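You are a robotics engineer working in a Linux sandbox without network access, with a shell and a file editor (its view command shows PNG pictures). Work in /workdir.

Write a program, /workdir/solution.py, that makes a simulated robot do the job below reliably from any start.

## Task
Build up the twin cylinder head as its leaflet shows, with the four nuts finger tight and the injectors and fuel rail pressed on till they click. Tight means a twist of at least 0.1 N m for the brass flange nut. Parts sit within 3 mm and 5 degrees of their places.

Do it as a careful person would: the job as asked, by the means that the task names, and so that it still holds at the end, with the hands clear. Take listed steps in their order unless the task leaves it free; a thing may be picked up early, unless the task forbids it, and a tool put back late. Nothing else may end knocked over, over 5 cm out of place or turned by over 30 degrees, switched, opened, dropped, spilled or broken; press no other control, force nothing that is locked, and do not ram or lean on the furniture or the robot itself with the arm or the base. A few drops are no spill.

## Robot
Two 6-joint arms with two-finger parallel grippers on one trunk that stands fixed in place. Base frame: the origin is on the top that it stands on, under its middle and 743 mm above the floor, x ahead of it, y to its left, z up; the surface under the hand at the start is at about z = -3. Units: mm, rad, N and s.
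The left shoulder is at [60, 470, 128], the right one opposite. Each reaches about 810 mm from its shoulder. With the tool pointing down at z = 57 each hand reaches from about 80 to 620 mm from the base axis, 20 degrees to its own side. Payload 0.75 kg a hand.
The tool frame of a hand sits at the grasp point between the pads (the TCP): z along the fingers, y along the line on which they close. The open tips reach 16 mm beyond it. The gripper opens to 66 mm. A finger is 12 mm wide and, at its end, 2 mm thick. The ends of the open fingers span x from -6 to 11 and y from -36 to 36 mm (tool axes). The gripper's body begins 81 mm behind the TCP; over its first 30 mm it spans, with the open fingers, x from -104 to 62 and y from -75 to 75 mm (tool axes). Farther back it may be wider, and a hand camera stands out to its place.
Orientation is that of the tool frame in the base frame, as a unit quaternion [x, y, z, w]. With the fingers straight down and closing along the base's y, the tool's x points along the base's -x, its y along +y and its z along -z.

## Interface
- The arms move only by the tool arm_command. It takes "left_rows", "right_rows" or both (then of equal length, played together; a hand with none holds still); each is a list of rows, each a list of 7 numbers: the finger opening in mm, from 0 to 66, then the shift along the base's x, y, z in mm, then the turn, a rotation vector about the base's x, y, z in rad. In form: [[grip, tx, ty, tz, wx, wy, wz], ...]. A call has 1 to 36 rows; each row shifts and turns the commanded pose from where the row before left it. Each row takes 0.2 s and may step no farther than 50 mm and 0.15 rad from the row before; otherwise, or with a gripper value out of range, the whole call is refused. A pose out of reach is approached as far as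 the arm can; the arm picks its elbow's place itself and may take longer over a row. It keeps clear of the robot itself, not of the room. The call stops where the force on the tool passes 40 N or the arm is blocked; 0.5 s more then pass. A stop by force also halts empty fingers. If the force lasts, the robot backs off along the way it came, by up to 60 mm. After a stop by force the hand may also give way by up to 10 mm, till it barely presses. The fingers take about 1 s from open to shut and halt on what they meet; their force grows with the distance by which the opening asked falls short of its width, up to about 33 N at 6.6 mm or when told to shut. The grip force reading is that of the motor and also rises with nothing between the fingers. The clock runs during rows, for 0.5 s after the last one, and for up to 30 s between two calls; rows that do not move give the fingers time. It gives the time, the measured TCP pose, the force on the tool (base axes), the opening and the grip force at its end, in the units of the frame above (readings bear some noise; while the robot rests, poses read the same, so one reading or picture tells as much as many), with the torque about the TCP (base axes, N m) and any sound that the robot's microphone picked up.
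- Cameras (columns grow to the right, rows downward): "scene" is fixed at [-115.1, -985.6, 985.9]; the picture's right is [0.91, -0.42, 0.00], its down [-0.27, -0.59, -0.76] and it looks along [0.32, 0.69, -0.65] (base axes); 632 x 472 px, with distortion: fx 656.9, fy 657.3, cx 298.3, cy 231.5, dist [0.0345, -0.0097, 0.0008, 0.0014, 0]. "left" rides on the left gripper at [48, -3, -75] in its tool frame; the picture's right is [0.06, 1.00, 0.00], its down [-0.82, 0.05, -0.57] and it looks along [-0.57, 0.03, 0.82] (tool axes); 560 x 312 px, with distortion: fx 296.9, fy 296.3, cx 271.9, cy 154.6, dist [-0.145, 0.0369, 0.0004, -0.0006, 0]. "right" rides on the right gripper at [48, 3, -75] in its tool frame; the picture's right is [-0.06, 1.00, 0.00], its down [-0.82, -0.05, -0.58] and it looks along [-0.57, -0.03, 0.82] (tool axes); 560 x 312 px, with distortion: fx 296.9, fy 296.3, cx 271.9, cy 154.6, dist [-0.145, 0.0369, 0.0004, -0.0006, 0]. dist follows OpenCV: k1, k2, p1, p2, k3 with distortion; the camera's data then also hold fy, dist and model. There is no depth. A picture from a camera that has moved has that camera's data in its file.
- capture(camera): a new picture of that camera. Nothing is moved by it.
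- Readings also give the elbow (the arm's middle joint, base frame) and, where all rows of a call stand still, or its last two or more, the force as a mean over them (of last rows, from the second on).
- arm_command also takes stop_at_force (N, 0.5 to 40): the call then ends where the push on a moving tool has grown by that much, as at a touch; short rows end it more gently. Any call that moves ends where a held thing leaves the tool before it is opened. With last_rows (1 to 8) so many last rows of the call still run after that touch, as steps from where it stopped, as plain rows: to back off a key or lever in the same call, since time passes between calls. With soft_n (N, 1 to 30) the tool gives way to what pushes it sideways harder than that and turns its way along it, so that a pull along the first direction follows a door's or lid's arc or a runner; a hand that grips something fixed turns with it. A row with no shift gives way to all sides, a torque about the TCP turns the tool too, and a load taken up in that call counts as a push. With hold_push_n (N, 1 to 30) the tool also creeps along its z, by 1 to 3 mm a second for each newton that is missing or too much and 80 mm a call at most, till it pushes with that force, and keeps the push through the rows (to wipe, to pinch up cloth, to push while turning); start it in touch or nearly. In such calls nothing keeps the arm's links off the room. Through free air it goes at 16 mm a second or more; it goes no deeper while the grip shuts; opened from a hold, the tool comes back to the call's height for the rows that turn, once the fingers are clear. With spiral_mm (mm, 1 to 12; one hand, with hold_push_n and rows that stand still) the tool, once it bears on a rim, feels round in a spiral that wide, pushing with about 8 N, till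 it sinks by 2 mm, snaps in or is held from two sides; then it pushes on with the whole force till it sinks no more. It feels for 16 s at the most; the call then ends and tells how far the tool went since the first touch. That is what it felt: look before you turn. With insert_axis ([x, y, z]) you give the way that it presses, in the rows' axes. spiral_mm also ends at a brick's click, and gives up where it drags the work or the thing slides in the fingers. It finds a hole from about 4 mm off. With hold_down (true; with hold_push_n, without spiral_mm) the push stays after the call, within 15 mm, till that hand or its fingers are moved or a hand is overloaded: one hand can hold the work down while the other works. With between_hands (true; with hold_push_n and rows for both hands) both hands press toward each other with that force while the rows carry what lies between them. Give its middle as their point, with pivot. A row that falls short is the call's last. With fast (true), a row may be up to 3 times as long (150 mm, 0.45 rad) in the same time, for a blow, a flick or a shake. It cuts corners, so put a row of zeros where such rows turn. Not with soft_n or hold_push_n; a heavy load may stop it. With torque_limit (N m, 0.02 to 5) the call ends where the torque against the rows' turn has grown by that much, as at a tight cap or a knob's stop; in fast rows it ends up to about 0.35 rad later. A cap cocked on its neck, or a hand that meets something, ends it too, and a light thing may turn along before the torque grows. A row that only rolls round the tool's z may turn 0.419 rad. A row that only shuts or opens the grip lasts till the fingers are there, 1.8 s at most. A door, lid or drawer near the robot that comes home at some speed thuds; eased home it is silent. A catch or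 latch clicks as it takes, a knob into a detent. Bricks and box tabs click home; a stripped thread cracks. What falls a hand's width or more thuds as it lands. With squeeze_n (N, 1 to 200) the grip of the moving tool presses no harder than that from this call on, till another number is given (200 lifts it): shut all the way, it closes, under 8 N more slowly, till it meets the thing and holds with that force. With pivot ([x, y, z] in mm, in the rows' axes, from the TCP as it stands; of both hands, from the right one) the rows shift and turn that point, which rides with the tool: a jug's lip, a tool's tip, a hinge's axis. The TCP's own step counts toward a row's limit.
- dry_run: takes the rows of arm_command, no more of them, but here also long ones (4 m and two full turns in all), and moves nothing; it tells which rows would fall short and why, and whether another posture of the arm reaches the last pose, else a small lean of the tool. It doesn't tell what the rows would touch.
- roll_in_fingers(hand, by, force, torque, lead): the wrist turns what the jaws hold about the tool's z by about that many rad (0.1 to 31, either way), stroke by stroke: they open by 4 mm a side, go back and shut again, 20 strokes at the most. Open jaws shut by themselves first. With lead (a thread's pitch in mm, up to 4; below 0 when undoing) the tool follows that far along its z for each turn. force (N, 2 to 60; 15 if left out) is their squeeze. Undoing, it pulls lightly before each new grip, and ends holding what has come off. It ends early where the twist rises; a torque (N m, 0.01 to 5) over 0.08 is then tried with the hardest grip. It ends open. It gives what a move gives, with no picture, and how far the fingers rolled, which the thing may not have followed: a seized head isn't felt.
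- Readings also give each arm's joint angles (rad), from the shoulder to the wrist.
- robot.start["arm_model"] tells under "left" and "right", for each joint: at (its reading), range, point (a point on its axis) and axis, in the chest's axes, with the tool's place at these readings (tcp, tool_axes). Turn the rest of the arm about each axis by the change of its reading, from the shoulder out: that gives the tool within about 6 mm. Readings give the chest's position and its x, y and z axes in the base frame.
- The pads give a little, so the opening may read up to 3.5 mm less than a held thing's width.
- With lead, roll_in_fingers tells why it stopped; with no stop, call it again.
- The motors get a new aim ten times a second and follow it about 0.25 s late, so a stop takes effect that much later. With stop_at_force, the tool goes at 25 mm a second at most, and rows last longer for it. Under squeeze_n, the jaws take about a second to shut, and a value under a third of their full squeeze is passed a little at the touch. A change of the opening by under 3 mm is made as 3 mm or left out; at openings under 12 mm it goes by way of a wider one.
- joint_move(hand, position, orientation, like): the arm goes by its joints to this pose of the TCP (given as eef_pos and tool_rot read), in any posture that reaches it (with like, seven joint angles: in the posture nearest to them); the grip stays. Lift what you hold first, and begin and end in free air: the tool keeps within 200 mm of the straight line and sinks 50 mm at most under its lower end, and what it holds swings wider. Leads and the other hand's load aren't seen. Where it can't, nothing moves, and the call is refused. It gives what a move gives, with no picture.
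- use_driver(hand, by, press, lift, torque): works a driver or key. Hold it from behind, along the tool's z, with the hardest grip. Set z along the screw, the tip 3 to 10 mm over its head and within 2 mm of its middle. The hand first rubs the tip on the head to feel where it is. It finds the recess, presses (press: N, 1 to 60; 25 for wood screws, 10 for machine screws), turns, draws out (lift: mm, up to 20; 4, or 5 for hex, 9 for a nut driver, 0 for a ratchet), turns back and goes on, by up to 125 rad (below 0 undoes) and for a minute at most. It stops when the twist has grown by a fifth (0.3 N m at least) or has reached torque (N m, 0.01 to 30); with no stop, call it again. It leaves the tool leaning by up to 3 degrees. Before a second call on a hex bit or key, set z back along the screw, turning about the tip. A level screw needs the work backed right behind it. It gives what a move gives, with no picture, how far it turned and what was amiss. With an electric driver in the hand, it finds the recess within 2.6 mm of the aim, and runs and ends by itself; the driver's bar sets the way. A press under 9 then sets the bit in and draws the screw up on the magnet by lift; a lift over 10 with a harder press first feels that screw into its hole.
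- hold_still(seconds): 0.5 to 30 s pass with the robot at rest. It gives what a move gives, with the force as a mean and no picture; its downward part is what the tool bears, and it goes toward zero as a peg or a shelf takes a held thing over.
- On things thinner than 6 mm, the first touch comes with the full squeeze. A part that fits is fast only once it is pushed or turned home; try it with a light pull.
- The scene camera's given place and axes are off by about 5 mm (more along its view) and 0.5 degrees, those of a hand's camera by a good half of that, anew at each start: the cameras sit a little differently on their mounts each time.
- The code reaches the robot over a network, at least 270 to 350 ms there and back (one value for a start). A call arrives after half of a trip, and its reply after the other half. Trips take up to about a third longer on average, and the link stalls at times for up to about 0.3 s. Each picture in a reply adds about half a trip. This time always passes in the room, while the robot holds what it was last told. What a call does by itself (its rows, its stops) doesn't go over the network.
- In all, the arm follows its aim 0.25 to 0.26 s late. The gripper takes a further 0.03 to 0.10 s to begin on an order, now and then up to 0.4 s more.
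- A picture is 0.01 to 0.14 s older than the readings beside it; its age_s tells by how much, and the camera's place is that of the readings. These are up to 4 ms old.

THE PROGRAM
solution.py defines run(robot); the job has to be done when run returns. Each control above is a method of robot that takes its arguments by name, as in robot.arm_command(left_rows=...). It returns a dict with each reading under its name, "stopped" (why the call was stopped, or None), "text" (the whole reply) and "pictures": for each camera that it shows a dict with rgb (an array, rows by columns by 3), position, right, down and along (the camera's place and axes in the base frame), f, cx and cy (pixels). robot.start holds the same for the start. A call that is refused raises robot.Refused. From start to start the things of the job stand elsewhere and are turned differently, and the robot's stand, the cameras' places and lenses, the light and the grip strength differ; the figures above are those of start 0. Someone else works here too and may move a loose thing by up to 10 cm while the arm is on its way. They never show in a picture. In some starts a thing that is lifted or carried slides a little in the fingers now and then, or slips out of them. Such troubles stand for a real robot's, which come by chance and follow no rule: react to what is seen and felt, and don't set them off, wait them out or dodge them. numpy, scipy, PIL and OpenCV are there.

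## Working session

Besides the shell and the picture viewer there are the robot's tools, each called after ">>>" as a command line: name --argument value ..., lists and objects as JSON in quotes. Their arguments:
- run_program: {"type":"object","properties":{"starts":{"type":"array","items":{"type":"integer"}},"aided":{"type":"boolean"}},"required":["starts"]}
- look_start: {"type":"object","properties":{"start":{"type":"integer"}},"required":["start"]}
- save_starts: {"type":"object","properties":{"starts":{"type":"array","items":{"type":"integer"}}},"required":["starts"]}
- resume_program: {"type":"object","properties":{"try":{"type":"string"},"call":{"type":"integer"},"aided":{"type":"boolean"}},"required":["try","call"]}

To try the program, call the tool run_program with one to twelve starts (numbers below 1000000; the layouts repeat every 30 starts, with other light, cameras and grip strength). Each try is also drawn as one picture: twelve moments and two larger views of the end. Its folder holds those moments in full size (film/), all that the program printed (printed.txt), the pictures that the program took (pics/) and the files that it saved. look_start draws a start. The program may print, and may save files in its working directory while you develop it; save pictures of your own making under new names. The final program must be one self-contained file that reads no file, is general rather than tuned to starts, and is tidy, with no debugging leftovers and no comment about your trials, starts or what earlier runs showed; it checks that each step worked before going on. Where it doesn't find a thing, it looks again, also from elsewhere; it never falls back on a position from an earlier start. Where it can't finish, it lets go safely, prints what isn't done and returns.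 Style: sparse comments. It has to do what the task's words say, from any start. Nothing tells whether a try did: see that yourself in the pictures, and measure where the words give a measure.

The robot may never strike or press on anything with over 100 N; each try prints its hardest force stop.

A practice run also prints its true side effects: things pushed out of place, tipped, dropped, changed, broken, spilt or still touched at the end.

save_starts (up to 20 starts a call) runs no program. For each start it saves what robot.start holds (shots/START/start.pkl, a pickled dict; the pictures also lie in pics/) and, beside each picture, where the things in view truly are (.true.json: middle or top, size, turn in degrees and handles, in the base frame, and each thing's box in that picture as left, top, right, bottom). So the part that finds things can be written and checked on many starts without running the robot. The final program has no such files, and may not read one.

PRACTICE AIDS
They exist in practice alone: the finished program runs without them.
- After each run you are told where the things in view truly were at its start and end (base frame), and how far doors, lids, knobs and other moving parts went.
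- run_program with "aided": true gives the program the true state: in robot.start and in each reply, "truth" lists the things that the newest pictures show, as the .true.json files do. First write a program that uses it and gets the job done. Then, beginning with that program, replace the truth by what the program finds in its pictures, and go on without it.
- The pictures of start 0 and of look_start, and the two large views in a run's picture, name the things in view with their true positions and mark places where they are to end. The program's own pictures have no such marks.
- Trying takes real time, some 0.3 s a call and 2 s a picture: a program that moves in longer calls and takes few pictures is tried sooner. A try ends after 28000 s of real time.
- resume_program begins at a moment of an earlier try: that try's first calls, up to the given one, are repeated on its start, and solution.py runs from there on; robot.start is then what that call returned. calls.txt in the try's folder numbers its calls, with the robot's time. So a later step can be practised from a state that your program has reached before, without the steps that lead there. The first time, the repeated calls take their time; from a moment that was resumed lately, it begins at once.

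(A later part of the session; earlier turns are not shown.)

View /workdir/v/a.jpg

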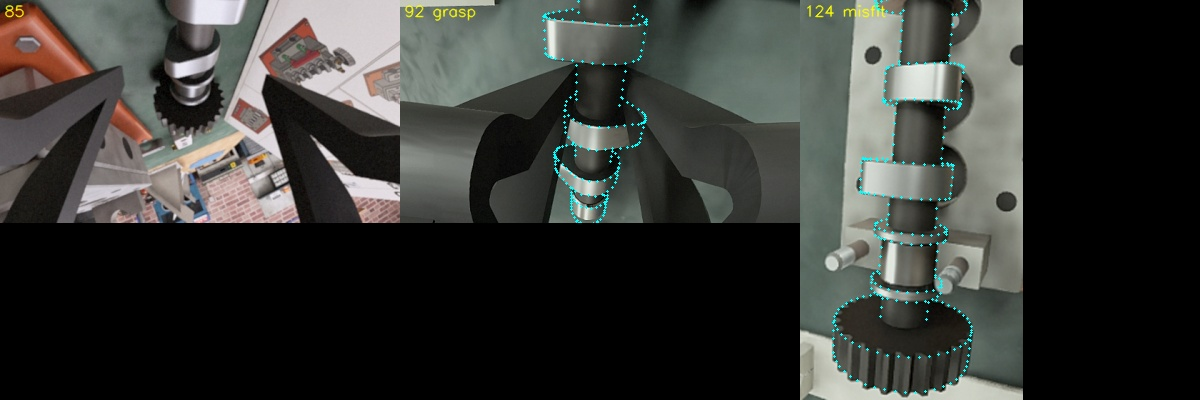

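```bash
cd /workdir && wc -l src/*.py dev/*.py | tail -40 && cat src/c_arm.py
```

```text
    43 dev/cal2.py
    14 dev/closeups.py
     8 dev/crop.py
    62 dev/e1.py
    13 dev/e2.py
    57 dev/e3.py
   111 dev/e4.py
    21 dev/e5.py
    20 dev/e6.py
     4 dev/ed.py
    44 dev/fit2.py
    35 dev/fitshape.py
    35 dev/fric.py
    56 dev/full.py
     7 dev/heads.py
    48 dev/ikfit.py
    14 dev/jl.py
    12 dev/lag.py
    18 dev/lagj.py
    15 dev/mont.py
    50 dev/off.py
     3 dev/only.py
    30 dev/rp.py
    42 dev/setup1.py
     9 dev/sh.py
    47 dev/shapes.py
     6 dev/show.py
  1898 dev/sol.py
    31 dev/sv.py
    40 dev/tfeel.py
    15 dev/tfind.py
    14 dev/tmis.py
    32 dev/tplan.py
    10 dev/truth.py
     9 dev/vcam.py
    10 dev/vfind.py
    22 dev/why.py
    62 dev/wrap.py
    47 dev/xp.py
  5092 total
# ---------------------------------------------------------------- moving an arm

JOINT_STIFFNESS = np.array([43, 265, 227, 10, 37, 10]) * 1e3  # N mm per rad
JOINT_SAG = np.array([0, 25, 4, 10, 4, 0]) * 1e-3
ENCODER_STEP = 1.53e-3


class Setback(Exception):
    """A step didn't work."""


class Slip(Setback):
    """What was held has left the fingers."""


class Arm:
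    def __init__(self, robot, hand):
        self.robot, self.hand = robot, hand
        start = robot.start
        tool = shift(*start[hand + "_eef_pos"])
        tool[:3, :3] = Rotation.from_quat(start[hand + "_tool_rot"]).as_matrix()
        self.kin = Kinematics(hand, start["chest position"], inv(tool) @ camera_pose(start["pictures"][hand]))
        self.clicks = 0
        self.note(start)
        self.aim = self.q.copy()  # where the joints would rest without friction
        self.grip = OPEN

    def note(self, reply):
        self.q = np.delete(reply[self.hand + "_joint angles"], 2)
        self.gap = reply[self.hand + "_finger_gap"]
        self.clicks += str(reply.get("heard")).count("snap")
        return reply

    @property
    def pose(self):
        return self.kin.true_pose(self.q)

    def friction(self, q):
        """How far each joint trails its aim."""
        return np.array([1.4, 7.5 + 10.5 * self.kin.loads(q)[1], 7, 1.3, 3, 1.3]) * 1e-3

    def command(self, aim):
        return self.kin.read_pose(aim - JOINT_SAG * self.kin.loads(aim))

    def send(self, aims, grip=None, **options):
        """Play these aims of the motors, one a row."""
        self.grip = self.grip if grip is None else float(np.clip(grip, 0, OPEN))
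        rows, last = [], self.command(self.aim)
        for aim in aims:
            pose = self.command(aim)
            step = between(last, pose)
            pieces = int(max(norm(step[:3]) / 49, norm(step[3:]) / 0.148)) + 1
            rows += [[self.grip, *(step / pieces).tolist()]] * pieces
            last = pose
        return self.play(rows, aims[-1], **options)

    def play(self, rows, aim, **options):
        """Run rows that end at this aim; tells why they were stopped, if so."""
        for i in range(0, len(rows), 36):
            stopped = self.note(self.robot.arm_command(**{self.hand + "_rows": rows[i:i + 36]}, **options))["stopped"]
            if stopped:
                self.aim = self.q + 0.35 * JOINT_SAG * self.kin.loads(self.q)
                if "left the tool" in stopped:
                    raise Slip("it slipped out of the fingers")
                return stopped
        self.aim = aim.copy()

    def follow(self, path, grip=None, free=True, **options):
        """Go through these joint readings, leading each joint by its friction."""
        aims, at, way = [], self.q.copy(), np.zeros(6)
        turned = self.q.copy()
        for q in path:
            moves = np.abs(q - at) > 0.6 * ENCODER_STEP
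            turned = np.where(moves & (np.sign(q - at) != way), at, turned)
            way = np.where(moves, np.sign(q - at), way)
            if not aims and len(path) > 1:
                aims.append(np.where(way, at + way * self.friction(at), self.aim))
            at = np.where(moves | (np.sign(q - at) == way), q, at)
            aims.append(np.where(way, at + way * self.friction(q), self.aim))
        stopped = self.send(aims, grip, **options)
        if free and stopped:
            raise Setback("the arm was blocked")
        if free:
            slid = way * (self.q - turned) > 1.5 * ENCODER_STEP
            slid |= way * (self.aim - self.q) > self.friction(self.q)
            surprise = slid * (self.q + way * self.friction(self.q) - self.aim)
            self.aim += surprise * (0.55 if norm(self.kin.jacobian(self.q)[:3] @ surprise) < 2.5 else 0.9)

    def glide(self, goal, stride=15.0, grip=None, free=True):
        """Go to a true pose along a straight line."""
        start = self.pose
        step = between(start, goal)
        count = int(max(norm(step[:3]), 200 * norm(step[3:])) / stride) + 1
        path = [self.kin.solve(moved(start, step * (i + 1) / count)) for i in range(count)]
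        if np.abs(np.diff([self.q] + path, axis=0)).max() > 1:
            raise Setback("the wrist is at its limit")
        self.follow(path + path[-1:], grip, free)

    def swing(self, stops, pace=1.0):
        """Joint readings along even turns of all joints from stop to stop."""
        path = []
        for start, goal in zip([self.q] + stops, stops):
            poses = [self.kin.read_pose(q) for q in np.linspace(start, goal, 5)]
            steps = np.array([between(a, b) for a, b in zip(poses, poses[1:])])
            rows = 4 * max(norm(steps[:, :3]).max() / 44, norm(steps[:, 3:]).max() / 0.14) / pace
            if rows > 0.05:
                count = int(rows) + 1
                path += [start + share / count * (goal - start) for share in np.r_[np.arange(count) + 0.5, count]]
        return path + stops[-1:]

    def settle(self, goal, within=0.6, level=1.0):
        """Creep up to a true pose in free air."""
        q = self.kin.solve(goal)
        for attempt in range(5):
            miss = between(self.pose, goal) / (1 + 0.12 * attempt)
            if norm(miss[:2]) < within and abs(miss[2]) < level and norm(miss[3:]) < 0.015:
                break
            self.follow([q])

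    def press(self, force):
        """Bear on what the tool touches with this force; tells why it was stopped, if so."""
        strain = self.kin.jacobian(self.q)[:3].T @ force / JOINT_STIFFNESS
        goal = self.q + strain + np.clip(strain / 0.002, -1, 1) * self.friction(self.q)
        return self.send(list(np.linspace(self.aim, goal, 4)[1:]) + [goal] * 2)

    def relax(self):
        self.send([self.q])

    def twist(self, angle, feed=0.0, stride=0.41, **options):
        """Roll about the tool's axis while sinking by feed; tells why it was stopped, if so."""
        count = int(abs(angle) / stride) + 1
        sink = np.linalg.solve(self.kin.jacobian(self.q), [0, 0, -feed, 0, 0, 0])
        row = [self.grip, 0.0, 0.0, -feed / count, *(self.command(self.aim)[:3, 2] * angle / count).tolist()]
        return self.play([row] * count, self.aim + sink + np.eye(6)[5] * self.kin.side * angle, **options)

    def set_grip(self, grip):
        self.send([self.aim], grip)

    def look(self):
        return Picture(self.robot.capture(camera=self.hand)["pictures"][self.hand], self.kin, self.gap)

    def posture(self, point, roll=0.0, lean=0.0, sway=0.0):
        """Tool pointing down at a point, leaned away from the shoulder and sideways, and rolled."""
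        way = point[:2] - self.kin.shoulder[:2]
        return (shift(*point) @ turn(2, np.arctan2(way[1], way[0])) @ turn(1, -lean) @ turn(0, sway) @ DOWN
                @ turn(2, self.kin.side * roll))

    def around(self, heading, reach, z):
        """A point by its place round the shoulder; headings count toward the other arm."""
        return np.r_[self.kin.shoulder[:2] + reach * np.array([np.cos(heading), self.kin.side * np.sin(heading)]), z]

    def view(self, posture, distance, slant=0.36):
        """Draw a posture back till its point lies in the clear part of the hand's picture."""
        return posture @ shift(*-(self.kin.mount[:3, 3] + distance * np.array([-np.sin(slant), 0, np.cos(slant)])))
```

```bash
cd /workdir && cat src/h_job.py
```

```text
# ---------------------------------------------------------------- the job

# Heading, reach and lean of the looks over the bench; roll, lean and sway of the looks at the head.
LOOKOUTS = [(1.2, 560, .55), (0.8, 570, .6), (0.35, 570, .6), (-0.1, 560, .55), (-0.3, 400, .55), (0.25, 400, .55),
            (0.8, 400, .55), (1.33, 400, .55), (1.45, 290, .4), (0.65, 290, .4), (-0.15, 290, .4)]
HEAD_VIEWS = [(2.5, .6, 0), (1.4, .3, -.3), (1.4, .7, .3), (0, .5, 0), (0, -.1, .3), (0, .1, -.3), (-1.4, .2, .2),
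              (-1.4, .7, -.2)]
NUDGES = np.vstack([np.zeros((2, 3)), ring(1.3, 4)])
NEAR = 22.0
STROKE, PITCH, FINGER_TIGHT = 5 * np.pi / 3, 1.25, 0.2
CLICK_FORCES = (10, 15, 19, 23, 26, 29, 32)


class Job:
    def __init__(self, robot):
        self.robot = robot
        self.arms = [Arm(robot, hand) for hand in SIDE]
        self.arm = self.arms[1]  # the one at work; the other is parked
        self.head = Head()
        self.kinds, self.parts, self.phantoms = [], [], []
        self.survey = self.room = None
        self.held = self.sag = None  # in the tool's frame: the part in hand, and where down was when it was taken

    # -------- getting about

    def park(self):
        self.travel(self.arm.posture(self.arm.around(0.2, 280, 330), 0, 0.2), OPEN)

    def use(self, arm):
        if arm is not self.arm:
            self.park()
            self.arm = arm

    def travel(self, goal, grip=None, part=None):
        """Swing to a pose by the shortest way that keeps clear of things."""
        arm, kin = self.arm, self.arm.kin
        q = kin.solve(goal)
        path = arm.swing([q])
        if self.room:
            load = finger_points(max(arm.gap, grip or 0))[::5]
            if part:
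                load = np.vstack([load, apply(self.held, part.kind.shape.corners[::7])])
            ways = [arm.swing([kin.raised(arm.q, height, reach), kin.raised(q, height, reach), q], 0.7 if part else 1)
                    for height, reach in itertools.product((0, 130, 180, 230, 300), (600, 420))]
            poses = [np.array([kin.read_pose(q + kin.error[kin.joint_rows]) for q in way]) for way in ways]
            path = ways[np.argmin([len(way) + self.room.way_cost(way[1:-2], load) for way in poses])]
        arm.follow(path, grip)

    # -------- finding things

    def view_head(self):
        arm, pictures = self.arm, []
        for roll, lean, sway in HEAD_VIEWS:
            for extra in np.arange(0, 0.8, 0.1):
                posture = arm.posture(self.head.at(-10)[:3, 3], roll, lean + extra, sway)
                views = [arm.view(posture, distance, 0.42) for distance in range(170, 400, 10)]
                view = next((view for view in views if view[2, 3] > 190), None)
                if view is not None and arm.kin.strain(view) < np.inf and abs(arm.kin.solve(view)[5] - roll) < 1.5:
                    self.travel(view)
                    pictures.append(arm.look())
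                    if self.head.observe(pictures[-1], search=True):
                        self.head.adjust()
                    break
        return pictures

    def explore(self):
        """Look over the bench with both hands, calibrate the arms on the head and find the parts."""
        head, seen = self.head, []
        for arm, lookouts in zip(self.arms, (LOOKOUTS, LOOKOUTS[::-1])):
            self.use(arm)
            pictures = [Picture(self.robot.start["pictures"][arm.hand], arm.kin)]
            for heading, reach, lean in lookouts:
                self.travel(arm.posture(arm.around(heading, reach, 330), 2.85, lean))
                pictures.append(arm.look())
            spots = grid(np.arange(100, 520, 15), np.arange(-500, 320, 15), [0])
            arm.kin.mat = np.median(np.vstack([sample(p.smooth, p.project(spots))[p.sees(spots)] for p in pictures]), 0)
            head.tips[arm.kin] = pictures[0], finger_tips(pictures)
            for heading, reach, roll in itertools.product((0.9, 1.2), (520, 430), (2.0, 0.0)):
                if any([head.observe(picture, search=True) for picture in pictures]):
                    break
                self.travel(arm.posture(arm.around(heading, reach, 290), roll, 0.45))
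                pictures.append(arm.look())
            if head.state is None:
                raise Setback("the cylinder head wasn't found")
            head.adjust(4)
            self.travel(arm.posture(arm.around(1.0, 400, 330), 2.85, 0.3))
            pictures += self.view_head()
            self.travel(arm.posture(arm.around(1.0, 400, 330), -1, 0.3))
            seen += pictures
            head.recheck(seen)
        self.survey = Survey(head, seen)
        self.kinds = [kind(head.size) for kind in (Tappet, Camshaft, Cap, Nut, Injector, Rail)]
        for kind in self.kinds:
            self.adopt(kind, self.survey.find(kind, kind.rests[:kind.usual_rests]), kind.enough)
        self.map_room()

    def map_room(self):
        self.room = Room(self.survey, self.parts, [arm.kin.shoulder for arm in self.arms])

    def missing(self, kind):
        return len(kind.seats) - sum(part.kind is kind for part in self.parts)

    def adopt(self, kind, found, enough):
        """Take the best finds that aren't known parts for the missing ones."""
        def belief(find):
            middle = apply(find[1], kind.shape.middle)
            taken = self.room.taken(apply(find[1], kind.shape.faces[:, :3])) if self.room else 0
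            return find[0] * (1 - 0.6 * taken) * 0.75 ** sum(norm(middle - phantom) < 12 for phantom in self.phantoms)

        for find in sorted(found, key=belief, reverse=True):
            new = Part(kind, find[1])
            if self.missing(kind) and belief(find) > enough and all(norm(new.middle - p.middle) > 15 for p in self.parts):
                self.parts.append(new)

    def seek(self, kind, near):
        """Look for missing parts from where the spot is best seen, then from everywhere else."""
        spots = np.r_[near[:2], self.head.bench] + np.vstack([ring(radius, 8) for radius in (20, 60, 100)])
        lookouts, wanted = [p for p in self.survey.pictures if p.tool[2, 3] > 250], np.ones(len(spots))
        pictures = []
        self.room.update(self.parts)
        for count, enough in (3, kind.enough), (5, kind.enough), (len(lookouts) - 8, 0.5 * kind.enough):
            batch = []
            for _ in range(count):
                batch.append(max(lookouts, key=lambda p: wanted @ p.sees(spots)))
                lookouts.remove(batch[-1])
                wanted *= 1 - 0.6 * batch[-1].sees(spots)
            for arm in sorted(self.arms, key=lambda arm: arm is not self.arm):
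                for lookout in (p for p in self.survey.pictures if p in batch and p.kin is arm.kin):
                    self.use(arm)
                    self.travel(lookout.tool, OPEN)
                    pictures.append(arm.look())
            self.adopt(kind, Survey(self.head, pictures).find(kind, kind.rests[:kind.plain_rests]), enough)
            if not self.missing(kind):
                return

    def lose(self, part):
        self.parts.remove(part)
        raise Setback("it wasn't where it should be")

    def spot(self, part, reach):
        """Measure a lying part from where the hand is."""
        kind, middle = part.kind, shift(*part.middle)
        round_ = kind.symmetry > 6 and abs(part.pose[2, 2]) > 0.9
        yaws = [0] if round_ else np.array(both(0, 3, 6) if reach > 8 else both(0, 1.5)) / kind.shape.radius
        poses = [middle @ turn(2, yaw) @ inv(middle) @ part.pose for yaw in yaws]
        score, pose = locate(kind, self.arm.look(), poses, reach)
        if score < kind.enough * (0.75 if reach > 8 else 0.4):
            self.phantoms.append(part.middle)
            self.lose(part)
        part.pose = pose

    # -------- picking up and putting down

    def feel(self, part):
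        """See how the part sits in the fingers by now."""
        if self.arm.gap < 6:
            raise Slip("it slipped out of the fingers")
        picture = self.arm.look()
        part.pose = locate_held(part.kind.shape, picture, picture.tool @ self.held, self.sag)
        self.held = inv(picture.tool) @ part.pose

    def grasp(self, part, tool, grip):
        arm = self.arm
        arm.set_grip(0)
        if not -4 < arm.gap - grip.width < 2.5:
            arm.set_grip(grip.width + 2 * PLAY)
            raise Setback("the fingers didn't close on it squarely")
        # The fingers bring it into line between them; along them it stays as it lay.
        held = shift(*(inv(arm.pose) @ tool)[:3, 3] * [1, 0, 1]) @ inv(grip.pose)
        picture = arm.look()
        part.pose = locate_gripped(part.kind.shape, picture, picture.tool @ held)
        self.held, self.sag = inv(picture.tool) @ part.pose, -picture.tool[2, :3]

    def pick(self, part, move):
        """Take the part up; False if it lies so much otherwise than thought that the move needs planning again."""
        arm, width = self.arm, move.grip.width
        planned = move.source @ move.grip.pose
        hand = inv(part.pose) @ planned
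        self.travel(planned @ shift(z=-HOVER), width + 30)
        self.spot(part, 16)
        change = between(planned, part.pose @ hand)
        if norm(change[:3]) > 5 or norm(change[3:]) > 0.15:
            return False
        arm.glide(part.pose @ hand @ shift(z=-NEAR), grip=width + 2 * PLAY)
        self.spot(part, 4)
        tool = part.pose @ hand
        arm.settle(tool @ shift(z=-NEAR), 1.5, 3)
        for short in 1.5, 0, -1:
            arm.glide(tool @ shift(z=-short), 8, free=False)
            if norm(between(arm.pose, tool)[:3]) < 5:
                break
        else:
            raise Setback("the fingers didn't get round it")
        arm.settle(tool, 0.8)
        self.grasp(part, tool, move.grip)
        lifted = shift(z=30) @ arm.pose
        for _ in range(4):
            arm.glide(lifted, 8)
            if arm.pose[2, 3] > lifted[2, 3] - 8:
                return True
        raise Setback("it couldn't be lifted")

    def bring(self, part, move, target, rise):
        """Carry the part to over a target and see that it still sits well in the fingers."""
        part.clicks = sum(arm.clicks for arm in self.arms)
        self.travel(shift(z=rise + 25) @ target @ inv(self.held), part=part)
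        self.feel(part)
        slide = between(np.eye(4), self.held @ move.grip.pose)
        if norm(slide[:3]) > 12 or norm(slide[3:]) > 0.4:
            raise Setback("it slid too far in the fingers")

    def sink(self, part, target, rise):
        """Press the part down from rise over a target, a little at a time; False where it catches."""
        arm, middle = self.arm, part.kind.shape.middle
        height, stalls = rise + 1, 0
        while stalls < 2:
            base = target @ inv(self.held) if height > rise - 4 else shift(z=-height) @ arm.pose
            arm.glide(shift(z=max(height - 7, -1 - 2 * stalls)) @ base, 3, free=False)
            if apply(arm.pose @ self.held - target, middle)[2] < 3:
                self.feel(part)
            last, height = height, apply(arm.pose @ self.held - target, middle)[2]
            if height < 3:
                return True
            stalls += height > last - 1.5
        if isinstance(part.kind, Rail):
            # Its cups bind on the injectors unless it is free to find its own way.
            arm.set_grip(arm.gap + 5)
            arm.glide(target @ inv(self.held), 3, free=False)
            if apply(arm.pose @ self.held - target, middle)[2] < 4.5:
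                return True
            arm.set_grip(0)
        return False

    def lower(self, part, move):
        """Set the part into its place on the head; where it catches, try again a little beside."""
        arm, rise = self.arm, part.kind.entry - part.kind.release
        self.bring(part, move, move.target, rise)
        for nudge in NUDGES:
            goal = shift(*nudge) @ move.target @ inv(self.held)
            arm.glide(shift(z=rise + 5) @ goal, 10)
            arm.settle(shift(z=rise + 4) @ goal, 0.5, 2)
            if self.sink(part, shift(*nudge) @ move.target, rise):
                part.pose = move.target
                return
            arm.glide(shift(z=rise + 6) @ goal, 6, free=False)
            self.feel(part)
        raise Setback("it wouldn't go into its place")

    def let_go(self, play):
        arm = self.arm
        self.held = None
        arm.set_grip(arm.gap + 2 * play + 1.5)
        arm.glide(arm.pose @ shift(z=-NEAR), 8)
        arm.glide(arm.pose @ shift(z=NEAR - HOVER), grip=arm.grip + 16)

    def put_down(self, part, target):
        self.arm.glide(shift(z=4) @ target @ inv(self.held), 10)
        self.arm.glide(target @ inv(self.held), 2, free=False)
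        part.pose = target
        self.let_go(part.kind.play)

    def hover(self, tools, grip):
        """Go to over whichever of these tool poses an arm reaches best, and return that one."""
        tools = np.array(tools)
        costs = np.array([arm.kin.strain(tools) + (arm is not self.arm) for arm in self.arms])
        a, t = np.unravel_index(costs.argmin(), costs.shape)
        self.use(self.arms[a])
        self.travel(tools[t] @ shift(z=-40), grip)
        return tools[t]

    def inspect(self, part, seat, leniency=1):
        """See that a part which was let go over its seat sits in it."""
        kind, middle = part.kind, shift(*part.kind.shape.middle)
        twin = min(seat @ kind.twins, key=lambda twin: norm(between(twin, part.pose)[3:]))
        score, part.pose = locate_seated(kind, self.arm.look(), twin)
        miss, part.seat = between(twin @ middle, part.pose @ middle), None
        if score < 0.6 * kind.enough:
            self.lose(part)
        if norm(miss[:3]) > 4.5 or norm(miss[3:5 if kind.symmetry > 2 else 6]) > kind.askew * leniency:
            raise Setback("it doesn't sit right")
        part.seat = seat

    # -------- clicking home

    def clicked(self, part):
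        return sum(arm.clicks for arm in self.arms) > part.clicks

    def press_till_click(self, part):
        for force in CLICK_FORCES:
            if self.clicked(part) or self.arm.press(-force * EZ):
                break
        self.arm.relax()

    def fingertips_on(self, kind, seat):
        """Poses of the shut hand on the top of a seated part."""
        top = seat @ shift(z=kind.shape.corners[:, 2].max() + kind.release)
        return [top @ turn(2, yaw) @ DOWN @ shift(-TIP_X, 0, -TIP_Z) for yaw in both(QUARTER)]

    def click_home(self, part):
        if not self.clicked(part):
            tool = self.hover(self.fingertips_on(part.kind, part.seat), 0)
            arm = self.arm
            arm.glide(shift(z=7) @ tool)
            arm.settle(shift(z=6) @ tool, 1, 2)
            arm.glide(shift(z=-3) @ tool, 3, free=False)
            self.press_till_click(part)
            arm.glide(arm.pose @ shift(z=-NEAR), 8, free=False)
            arm.glide(arm.pose @ shift(z=NEAR - HOVER), grip=45)
            self.inspect(part, part.seat)
        if not self.clicked(part):
            raise Setback("it didn't click")

    # -------- nuts

    def over_stud(self, seat, arm):
        """Poses of a nut on the tip of its stud with the wrist wound back, upright or leaned a little for reach."""
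        point = seat[:3, 3] + self.head.size * Nut.entry * EZ
        return [arm.posture(point, -arm.kin.side * STROKE / 2, lean) @ DOWN for lean in (0, 0.025, 0.05, 0.075)]

    def stud_top(self, kind, seat):
        tops = np.array(self.over_stud(seat, self.arm))
        return tops[np.argmin(self.arm.kin.strain(shift(z=6) @ tops @ kind.grips[0].pose) + np.arange(len(tops)))]

    def start_nut(self, part, move, seat):
        """Set the nut on its stud and turn it till a light pull shows that the thread has taken."""
        arm, top = self.arm, self.stud_top(part.kind, seat)
        self.bring(part, move, top, 0)
        for nudge in NUDGES:
            goal = top @ DOWN
            goal[:3, 3] += nudge - goal[:3, :3] @ self.held[:3, 3]
            arm.glide(shift(z=5) @ goal, 10)
            arm.settle(shift(z=4) @ goal, 0.5, 2)
            arm.glide(shift(z=-2) @ goal, 2, free=False)
            if not arm.twist(STROKE, 1.0, torque_limit=FINGER_TIGHT):
                low = arm.pose[2, 3]
                for _ in range(2):
                    arm.press(5 * EZ)
                if arm.pose[2, 3] < low + 2:
                    arm.relax()
                    part.seat, self.held = seat, None
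                    return
                arm.glide(shift(z=8) @ arm.pose)
            arm.twist(arm.kin.side * (arm.kin.solve(goal)[5] - arm.aim[5]))
            self.feel(part)
        raise Setback("the thread didn't take")

    def sight_nut(self, part):
        """See how far down its stud the nut is, and how it is turned."""
        kind = part.kind
        poses = [part.seat @ shift(z=z) @ turn(2, yaw)
                 for z in np.arange(0, kind.entry + 1, 2) for yaw in np.arange(6) * np.pi / 18]
        score, part.pose = locate(kind, self.arm.look(), poses, 1.5, (0.6, 0.6, 1.5, 0.01, 0.01, 0.1))
        if score < kind.enough:
            self.lose(part)

    def run_down(self, part):
        """Turn a started nut, stroke by stroke, till it is finger tight twice over."""
        arm, grip, top, tight = self.arm, part.kind.grips[0], self.stud_top(part.kind, part.seat), 0
        for _ in range(16):
            arm.set_grip(grip.width + 2 * PLAY)
            if tight:
                arm.glide(shift(z=14) @ arm.pose)
            arm.twist(-STROKE / 2 - arm.kin.side * arm.q[5])
            self.sight_nut(part)
            yaw = (between(top, part.pose)[5] + 0.8) % (np.pi / 3) - 0.8
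            # Spinning needs the nut on the wrist's axis; tightening needs it in the middle of the pads.
            tool = top @ turn(2, yaw)
            tool[:3, 3] = part.pose[:3, 3]
            tool = tool @ grip.pose @ shift(-TIP_X * tight)
            if arm.pose[2, 3] > tool[2, 3] + 8:
                arm.glide(shift(z=11) @ tool)
                arm.glide(shift(z=1) @ tool, 6, free=False)
            arm.settle(tool, 0.8, 1.0)
            arm.set_grip(0)
            try:
                angle = 1.5 if tight else STROKE / 2 - arm.kin.side * arm.q[5]
                feed = PITCH * self.head.size * angle / (2 * np.pi)
                tight = tight + 1 if arm.twist(angle, feed, 0.1 if tight else 0.41, torque_limit=FINGER_TIGHT) else 0
            except Slip:
                tight = 1
            if tight == 2 and part.pose[2, 3] < part.seat[2, 3] + 3:
                return self.let_go(part.kind.play)
            tight = min(tight, 1)
        if part.pose[2, 3] > top[2, 3] - 2:
            part.seat = None
        raise Setback("it didn't come tight")

    # -------- step by step

    def choose(self, kind, seat):
        """The loose part that is best brought to a seat, and its next move."""
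        goals, perches = [shift(z=kind.release) @ seat], []
        if isinstance(kind, Nut):
            goals = [top for arm in self.arms for top in self.over_stud(seat, arm)]
        if isinstance(kind, Injector):
            perches = [goals[0] @ turn(2, yaw) for yaw in np.arange(1, 24) * np.pi / 12]
        options = []
        for part in self.parts:
            if part.kind is kind and part.seat is None:
                self.room.update([other for other in self.parts if other is not part])
                move = self.room.plan(self.arms, part, goals, perches)
                at_seat = norm(part.middle - apply(seat, kind.shape.middle)) < 30
                options.append((move.cost + (move.arm is not self.arm) - 1000 * at_seat, len(options), part, move))
        if not options or min(options)[0] == np.inf:
            raise Setback("it is out of reach" if options else "it wasn't found")
        return min(options)[2:]

    def carry(self, part, move, seat):
        """Make one move with a part: to its seat, or to where it can be gripped anew."""
        self.room.update(self.parts)
        self.use(move.arm)
        if not self.pick(part, move):
            return
        self.room.update([other for other in self.parts if other is not part])
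        if norm(move.target[:2, 3] - seat[:2, 3]) > 1:
            self.bring(part, move, move.target, 0)
            self.put_down(part, move.target)
        elif isinstance(part.kind, Nut):
            self.start_nut(part, move, seat)
        else:
            self.lower(part, move)
            if isinstance(part.kind, Injector) and move.seats:
                self.press_till_click(part)
            self.let_go(part.kind.play)
            if move.seats:
                self.inspect(part, seat, 1 + part.doubts.sum() // 6)

    def fasten(self, part):
        self.room.update(self.parts)
        if isinstance(part.kind, Nut):
            self.run_down(part)
        if isinstance(part.kind, (Injector, Rail)):
            self.click_home(part)
        part.done = True

    def recover(self, part, move, seat, slipped):
        """Put back what is still in hand, get clear, and see whether what fell has gone into its seat."""
        arm = self.arm
        arm.relax()
        if self.held is None:
            return self.let_go(part.kind.play)
        if not slipped:
            arm.glide(shift(z=25) @ arm.pose, 8, free=False)
            self.travel(shift(z=30) @ move.source @ inv(self.held), part=part)
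            return self.put_down(part, move.source)
        part.pose = arm.pose @ self.held
        self.let_go(part.kind.play)
        if norm(part.pose[:2, 3] - seat[:2, 3]) < 15:
            self.hover(self.fingertips_on(part.kind, seat), 45)
            part.seat = seat
            if not isinstance(part.kind, Nut):
                self.inspect(part, seat)
        elif norm(part.pose[:3, 3] - move.source[:3, 3]) < 50:
            part.pose = move.source
        else:
            self.parts.remove(part)

    def install(self, kind, seat):
        """Fill one seat, starting over after a setback."""
        near, troubles = seat[:3, 3], ["it kept moving"]
        for _ in range(30):
            part, move = next((part for part in self.parts if np.array_equal(part.seat, seat)), None), None
            try:
                if not part:
                    if self.missing(kind):
                        self.seek(kind, near)
                    part, move = self.choose(kind, seat)
                    self.carry(part, move, seat)
                if part.seat is not None:
                    return self.fasten(part)
            except Setback as setback:
                near, slipped = self.arm.pose[:3, 3], isinstance(setback, Slip)
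                troubles.append(setback)
                if move and not slipped:
                    part.doubts[move.index] += 3
                for _ in range(3 if part else 0):
                    try:
                        self.recover(part, move, seat, slipped)
                    except Setback as further:
                        slipped = isinstance(further, Slip)
                    if self.held is None:
                        break
                if len(troubles) > 8 or self.held is not None:
                    break
        raise Setback(f"{kind.name}: {troubles[-1]}")

    def build(self):
        self.explore()
        for kind in self.kinds:
            # The seats farthest from where the parts lie come first, so that no hand reaches over a fitted one.
            side = sum(part.middle[1] for part in self.parts if part.kind is kind)
            for seat in sorted(kind.seats, key=lambda seat: side * seat[1, 3]):
                self.install(kind, self.head.pose @ seat)

    def undone(self):
        counts = [(kind, sum(part.kind is kind and part.done for part in self.parts)) for kind in self.kinds]
        return [f"{len(kind.seats) - done} x {kind.name}" for kind, done in counts if done < len(kind.seats)]


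def run(robot):
    job = Job(robot)
    try:
        job.build()
        print("The cylinder head is built up.")
    except (Setback, robot.Refused) as trouble:
        print(f"Stopped ({trouble}). Not fitted: {', '.join(job.undone()) or 'all parts'}.")
    with contextlib.suppress(Setback, robot.Refused):
        job.park()
```

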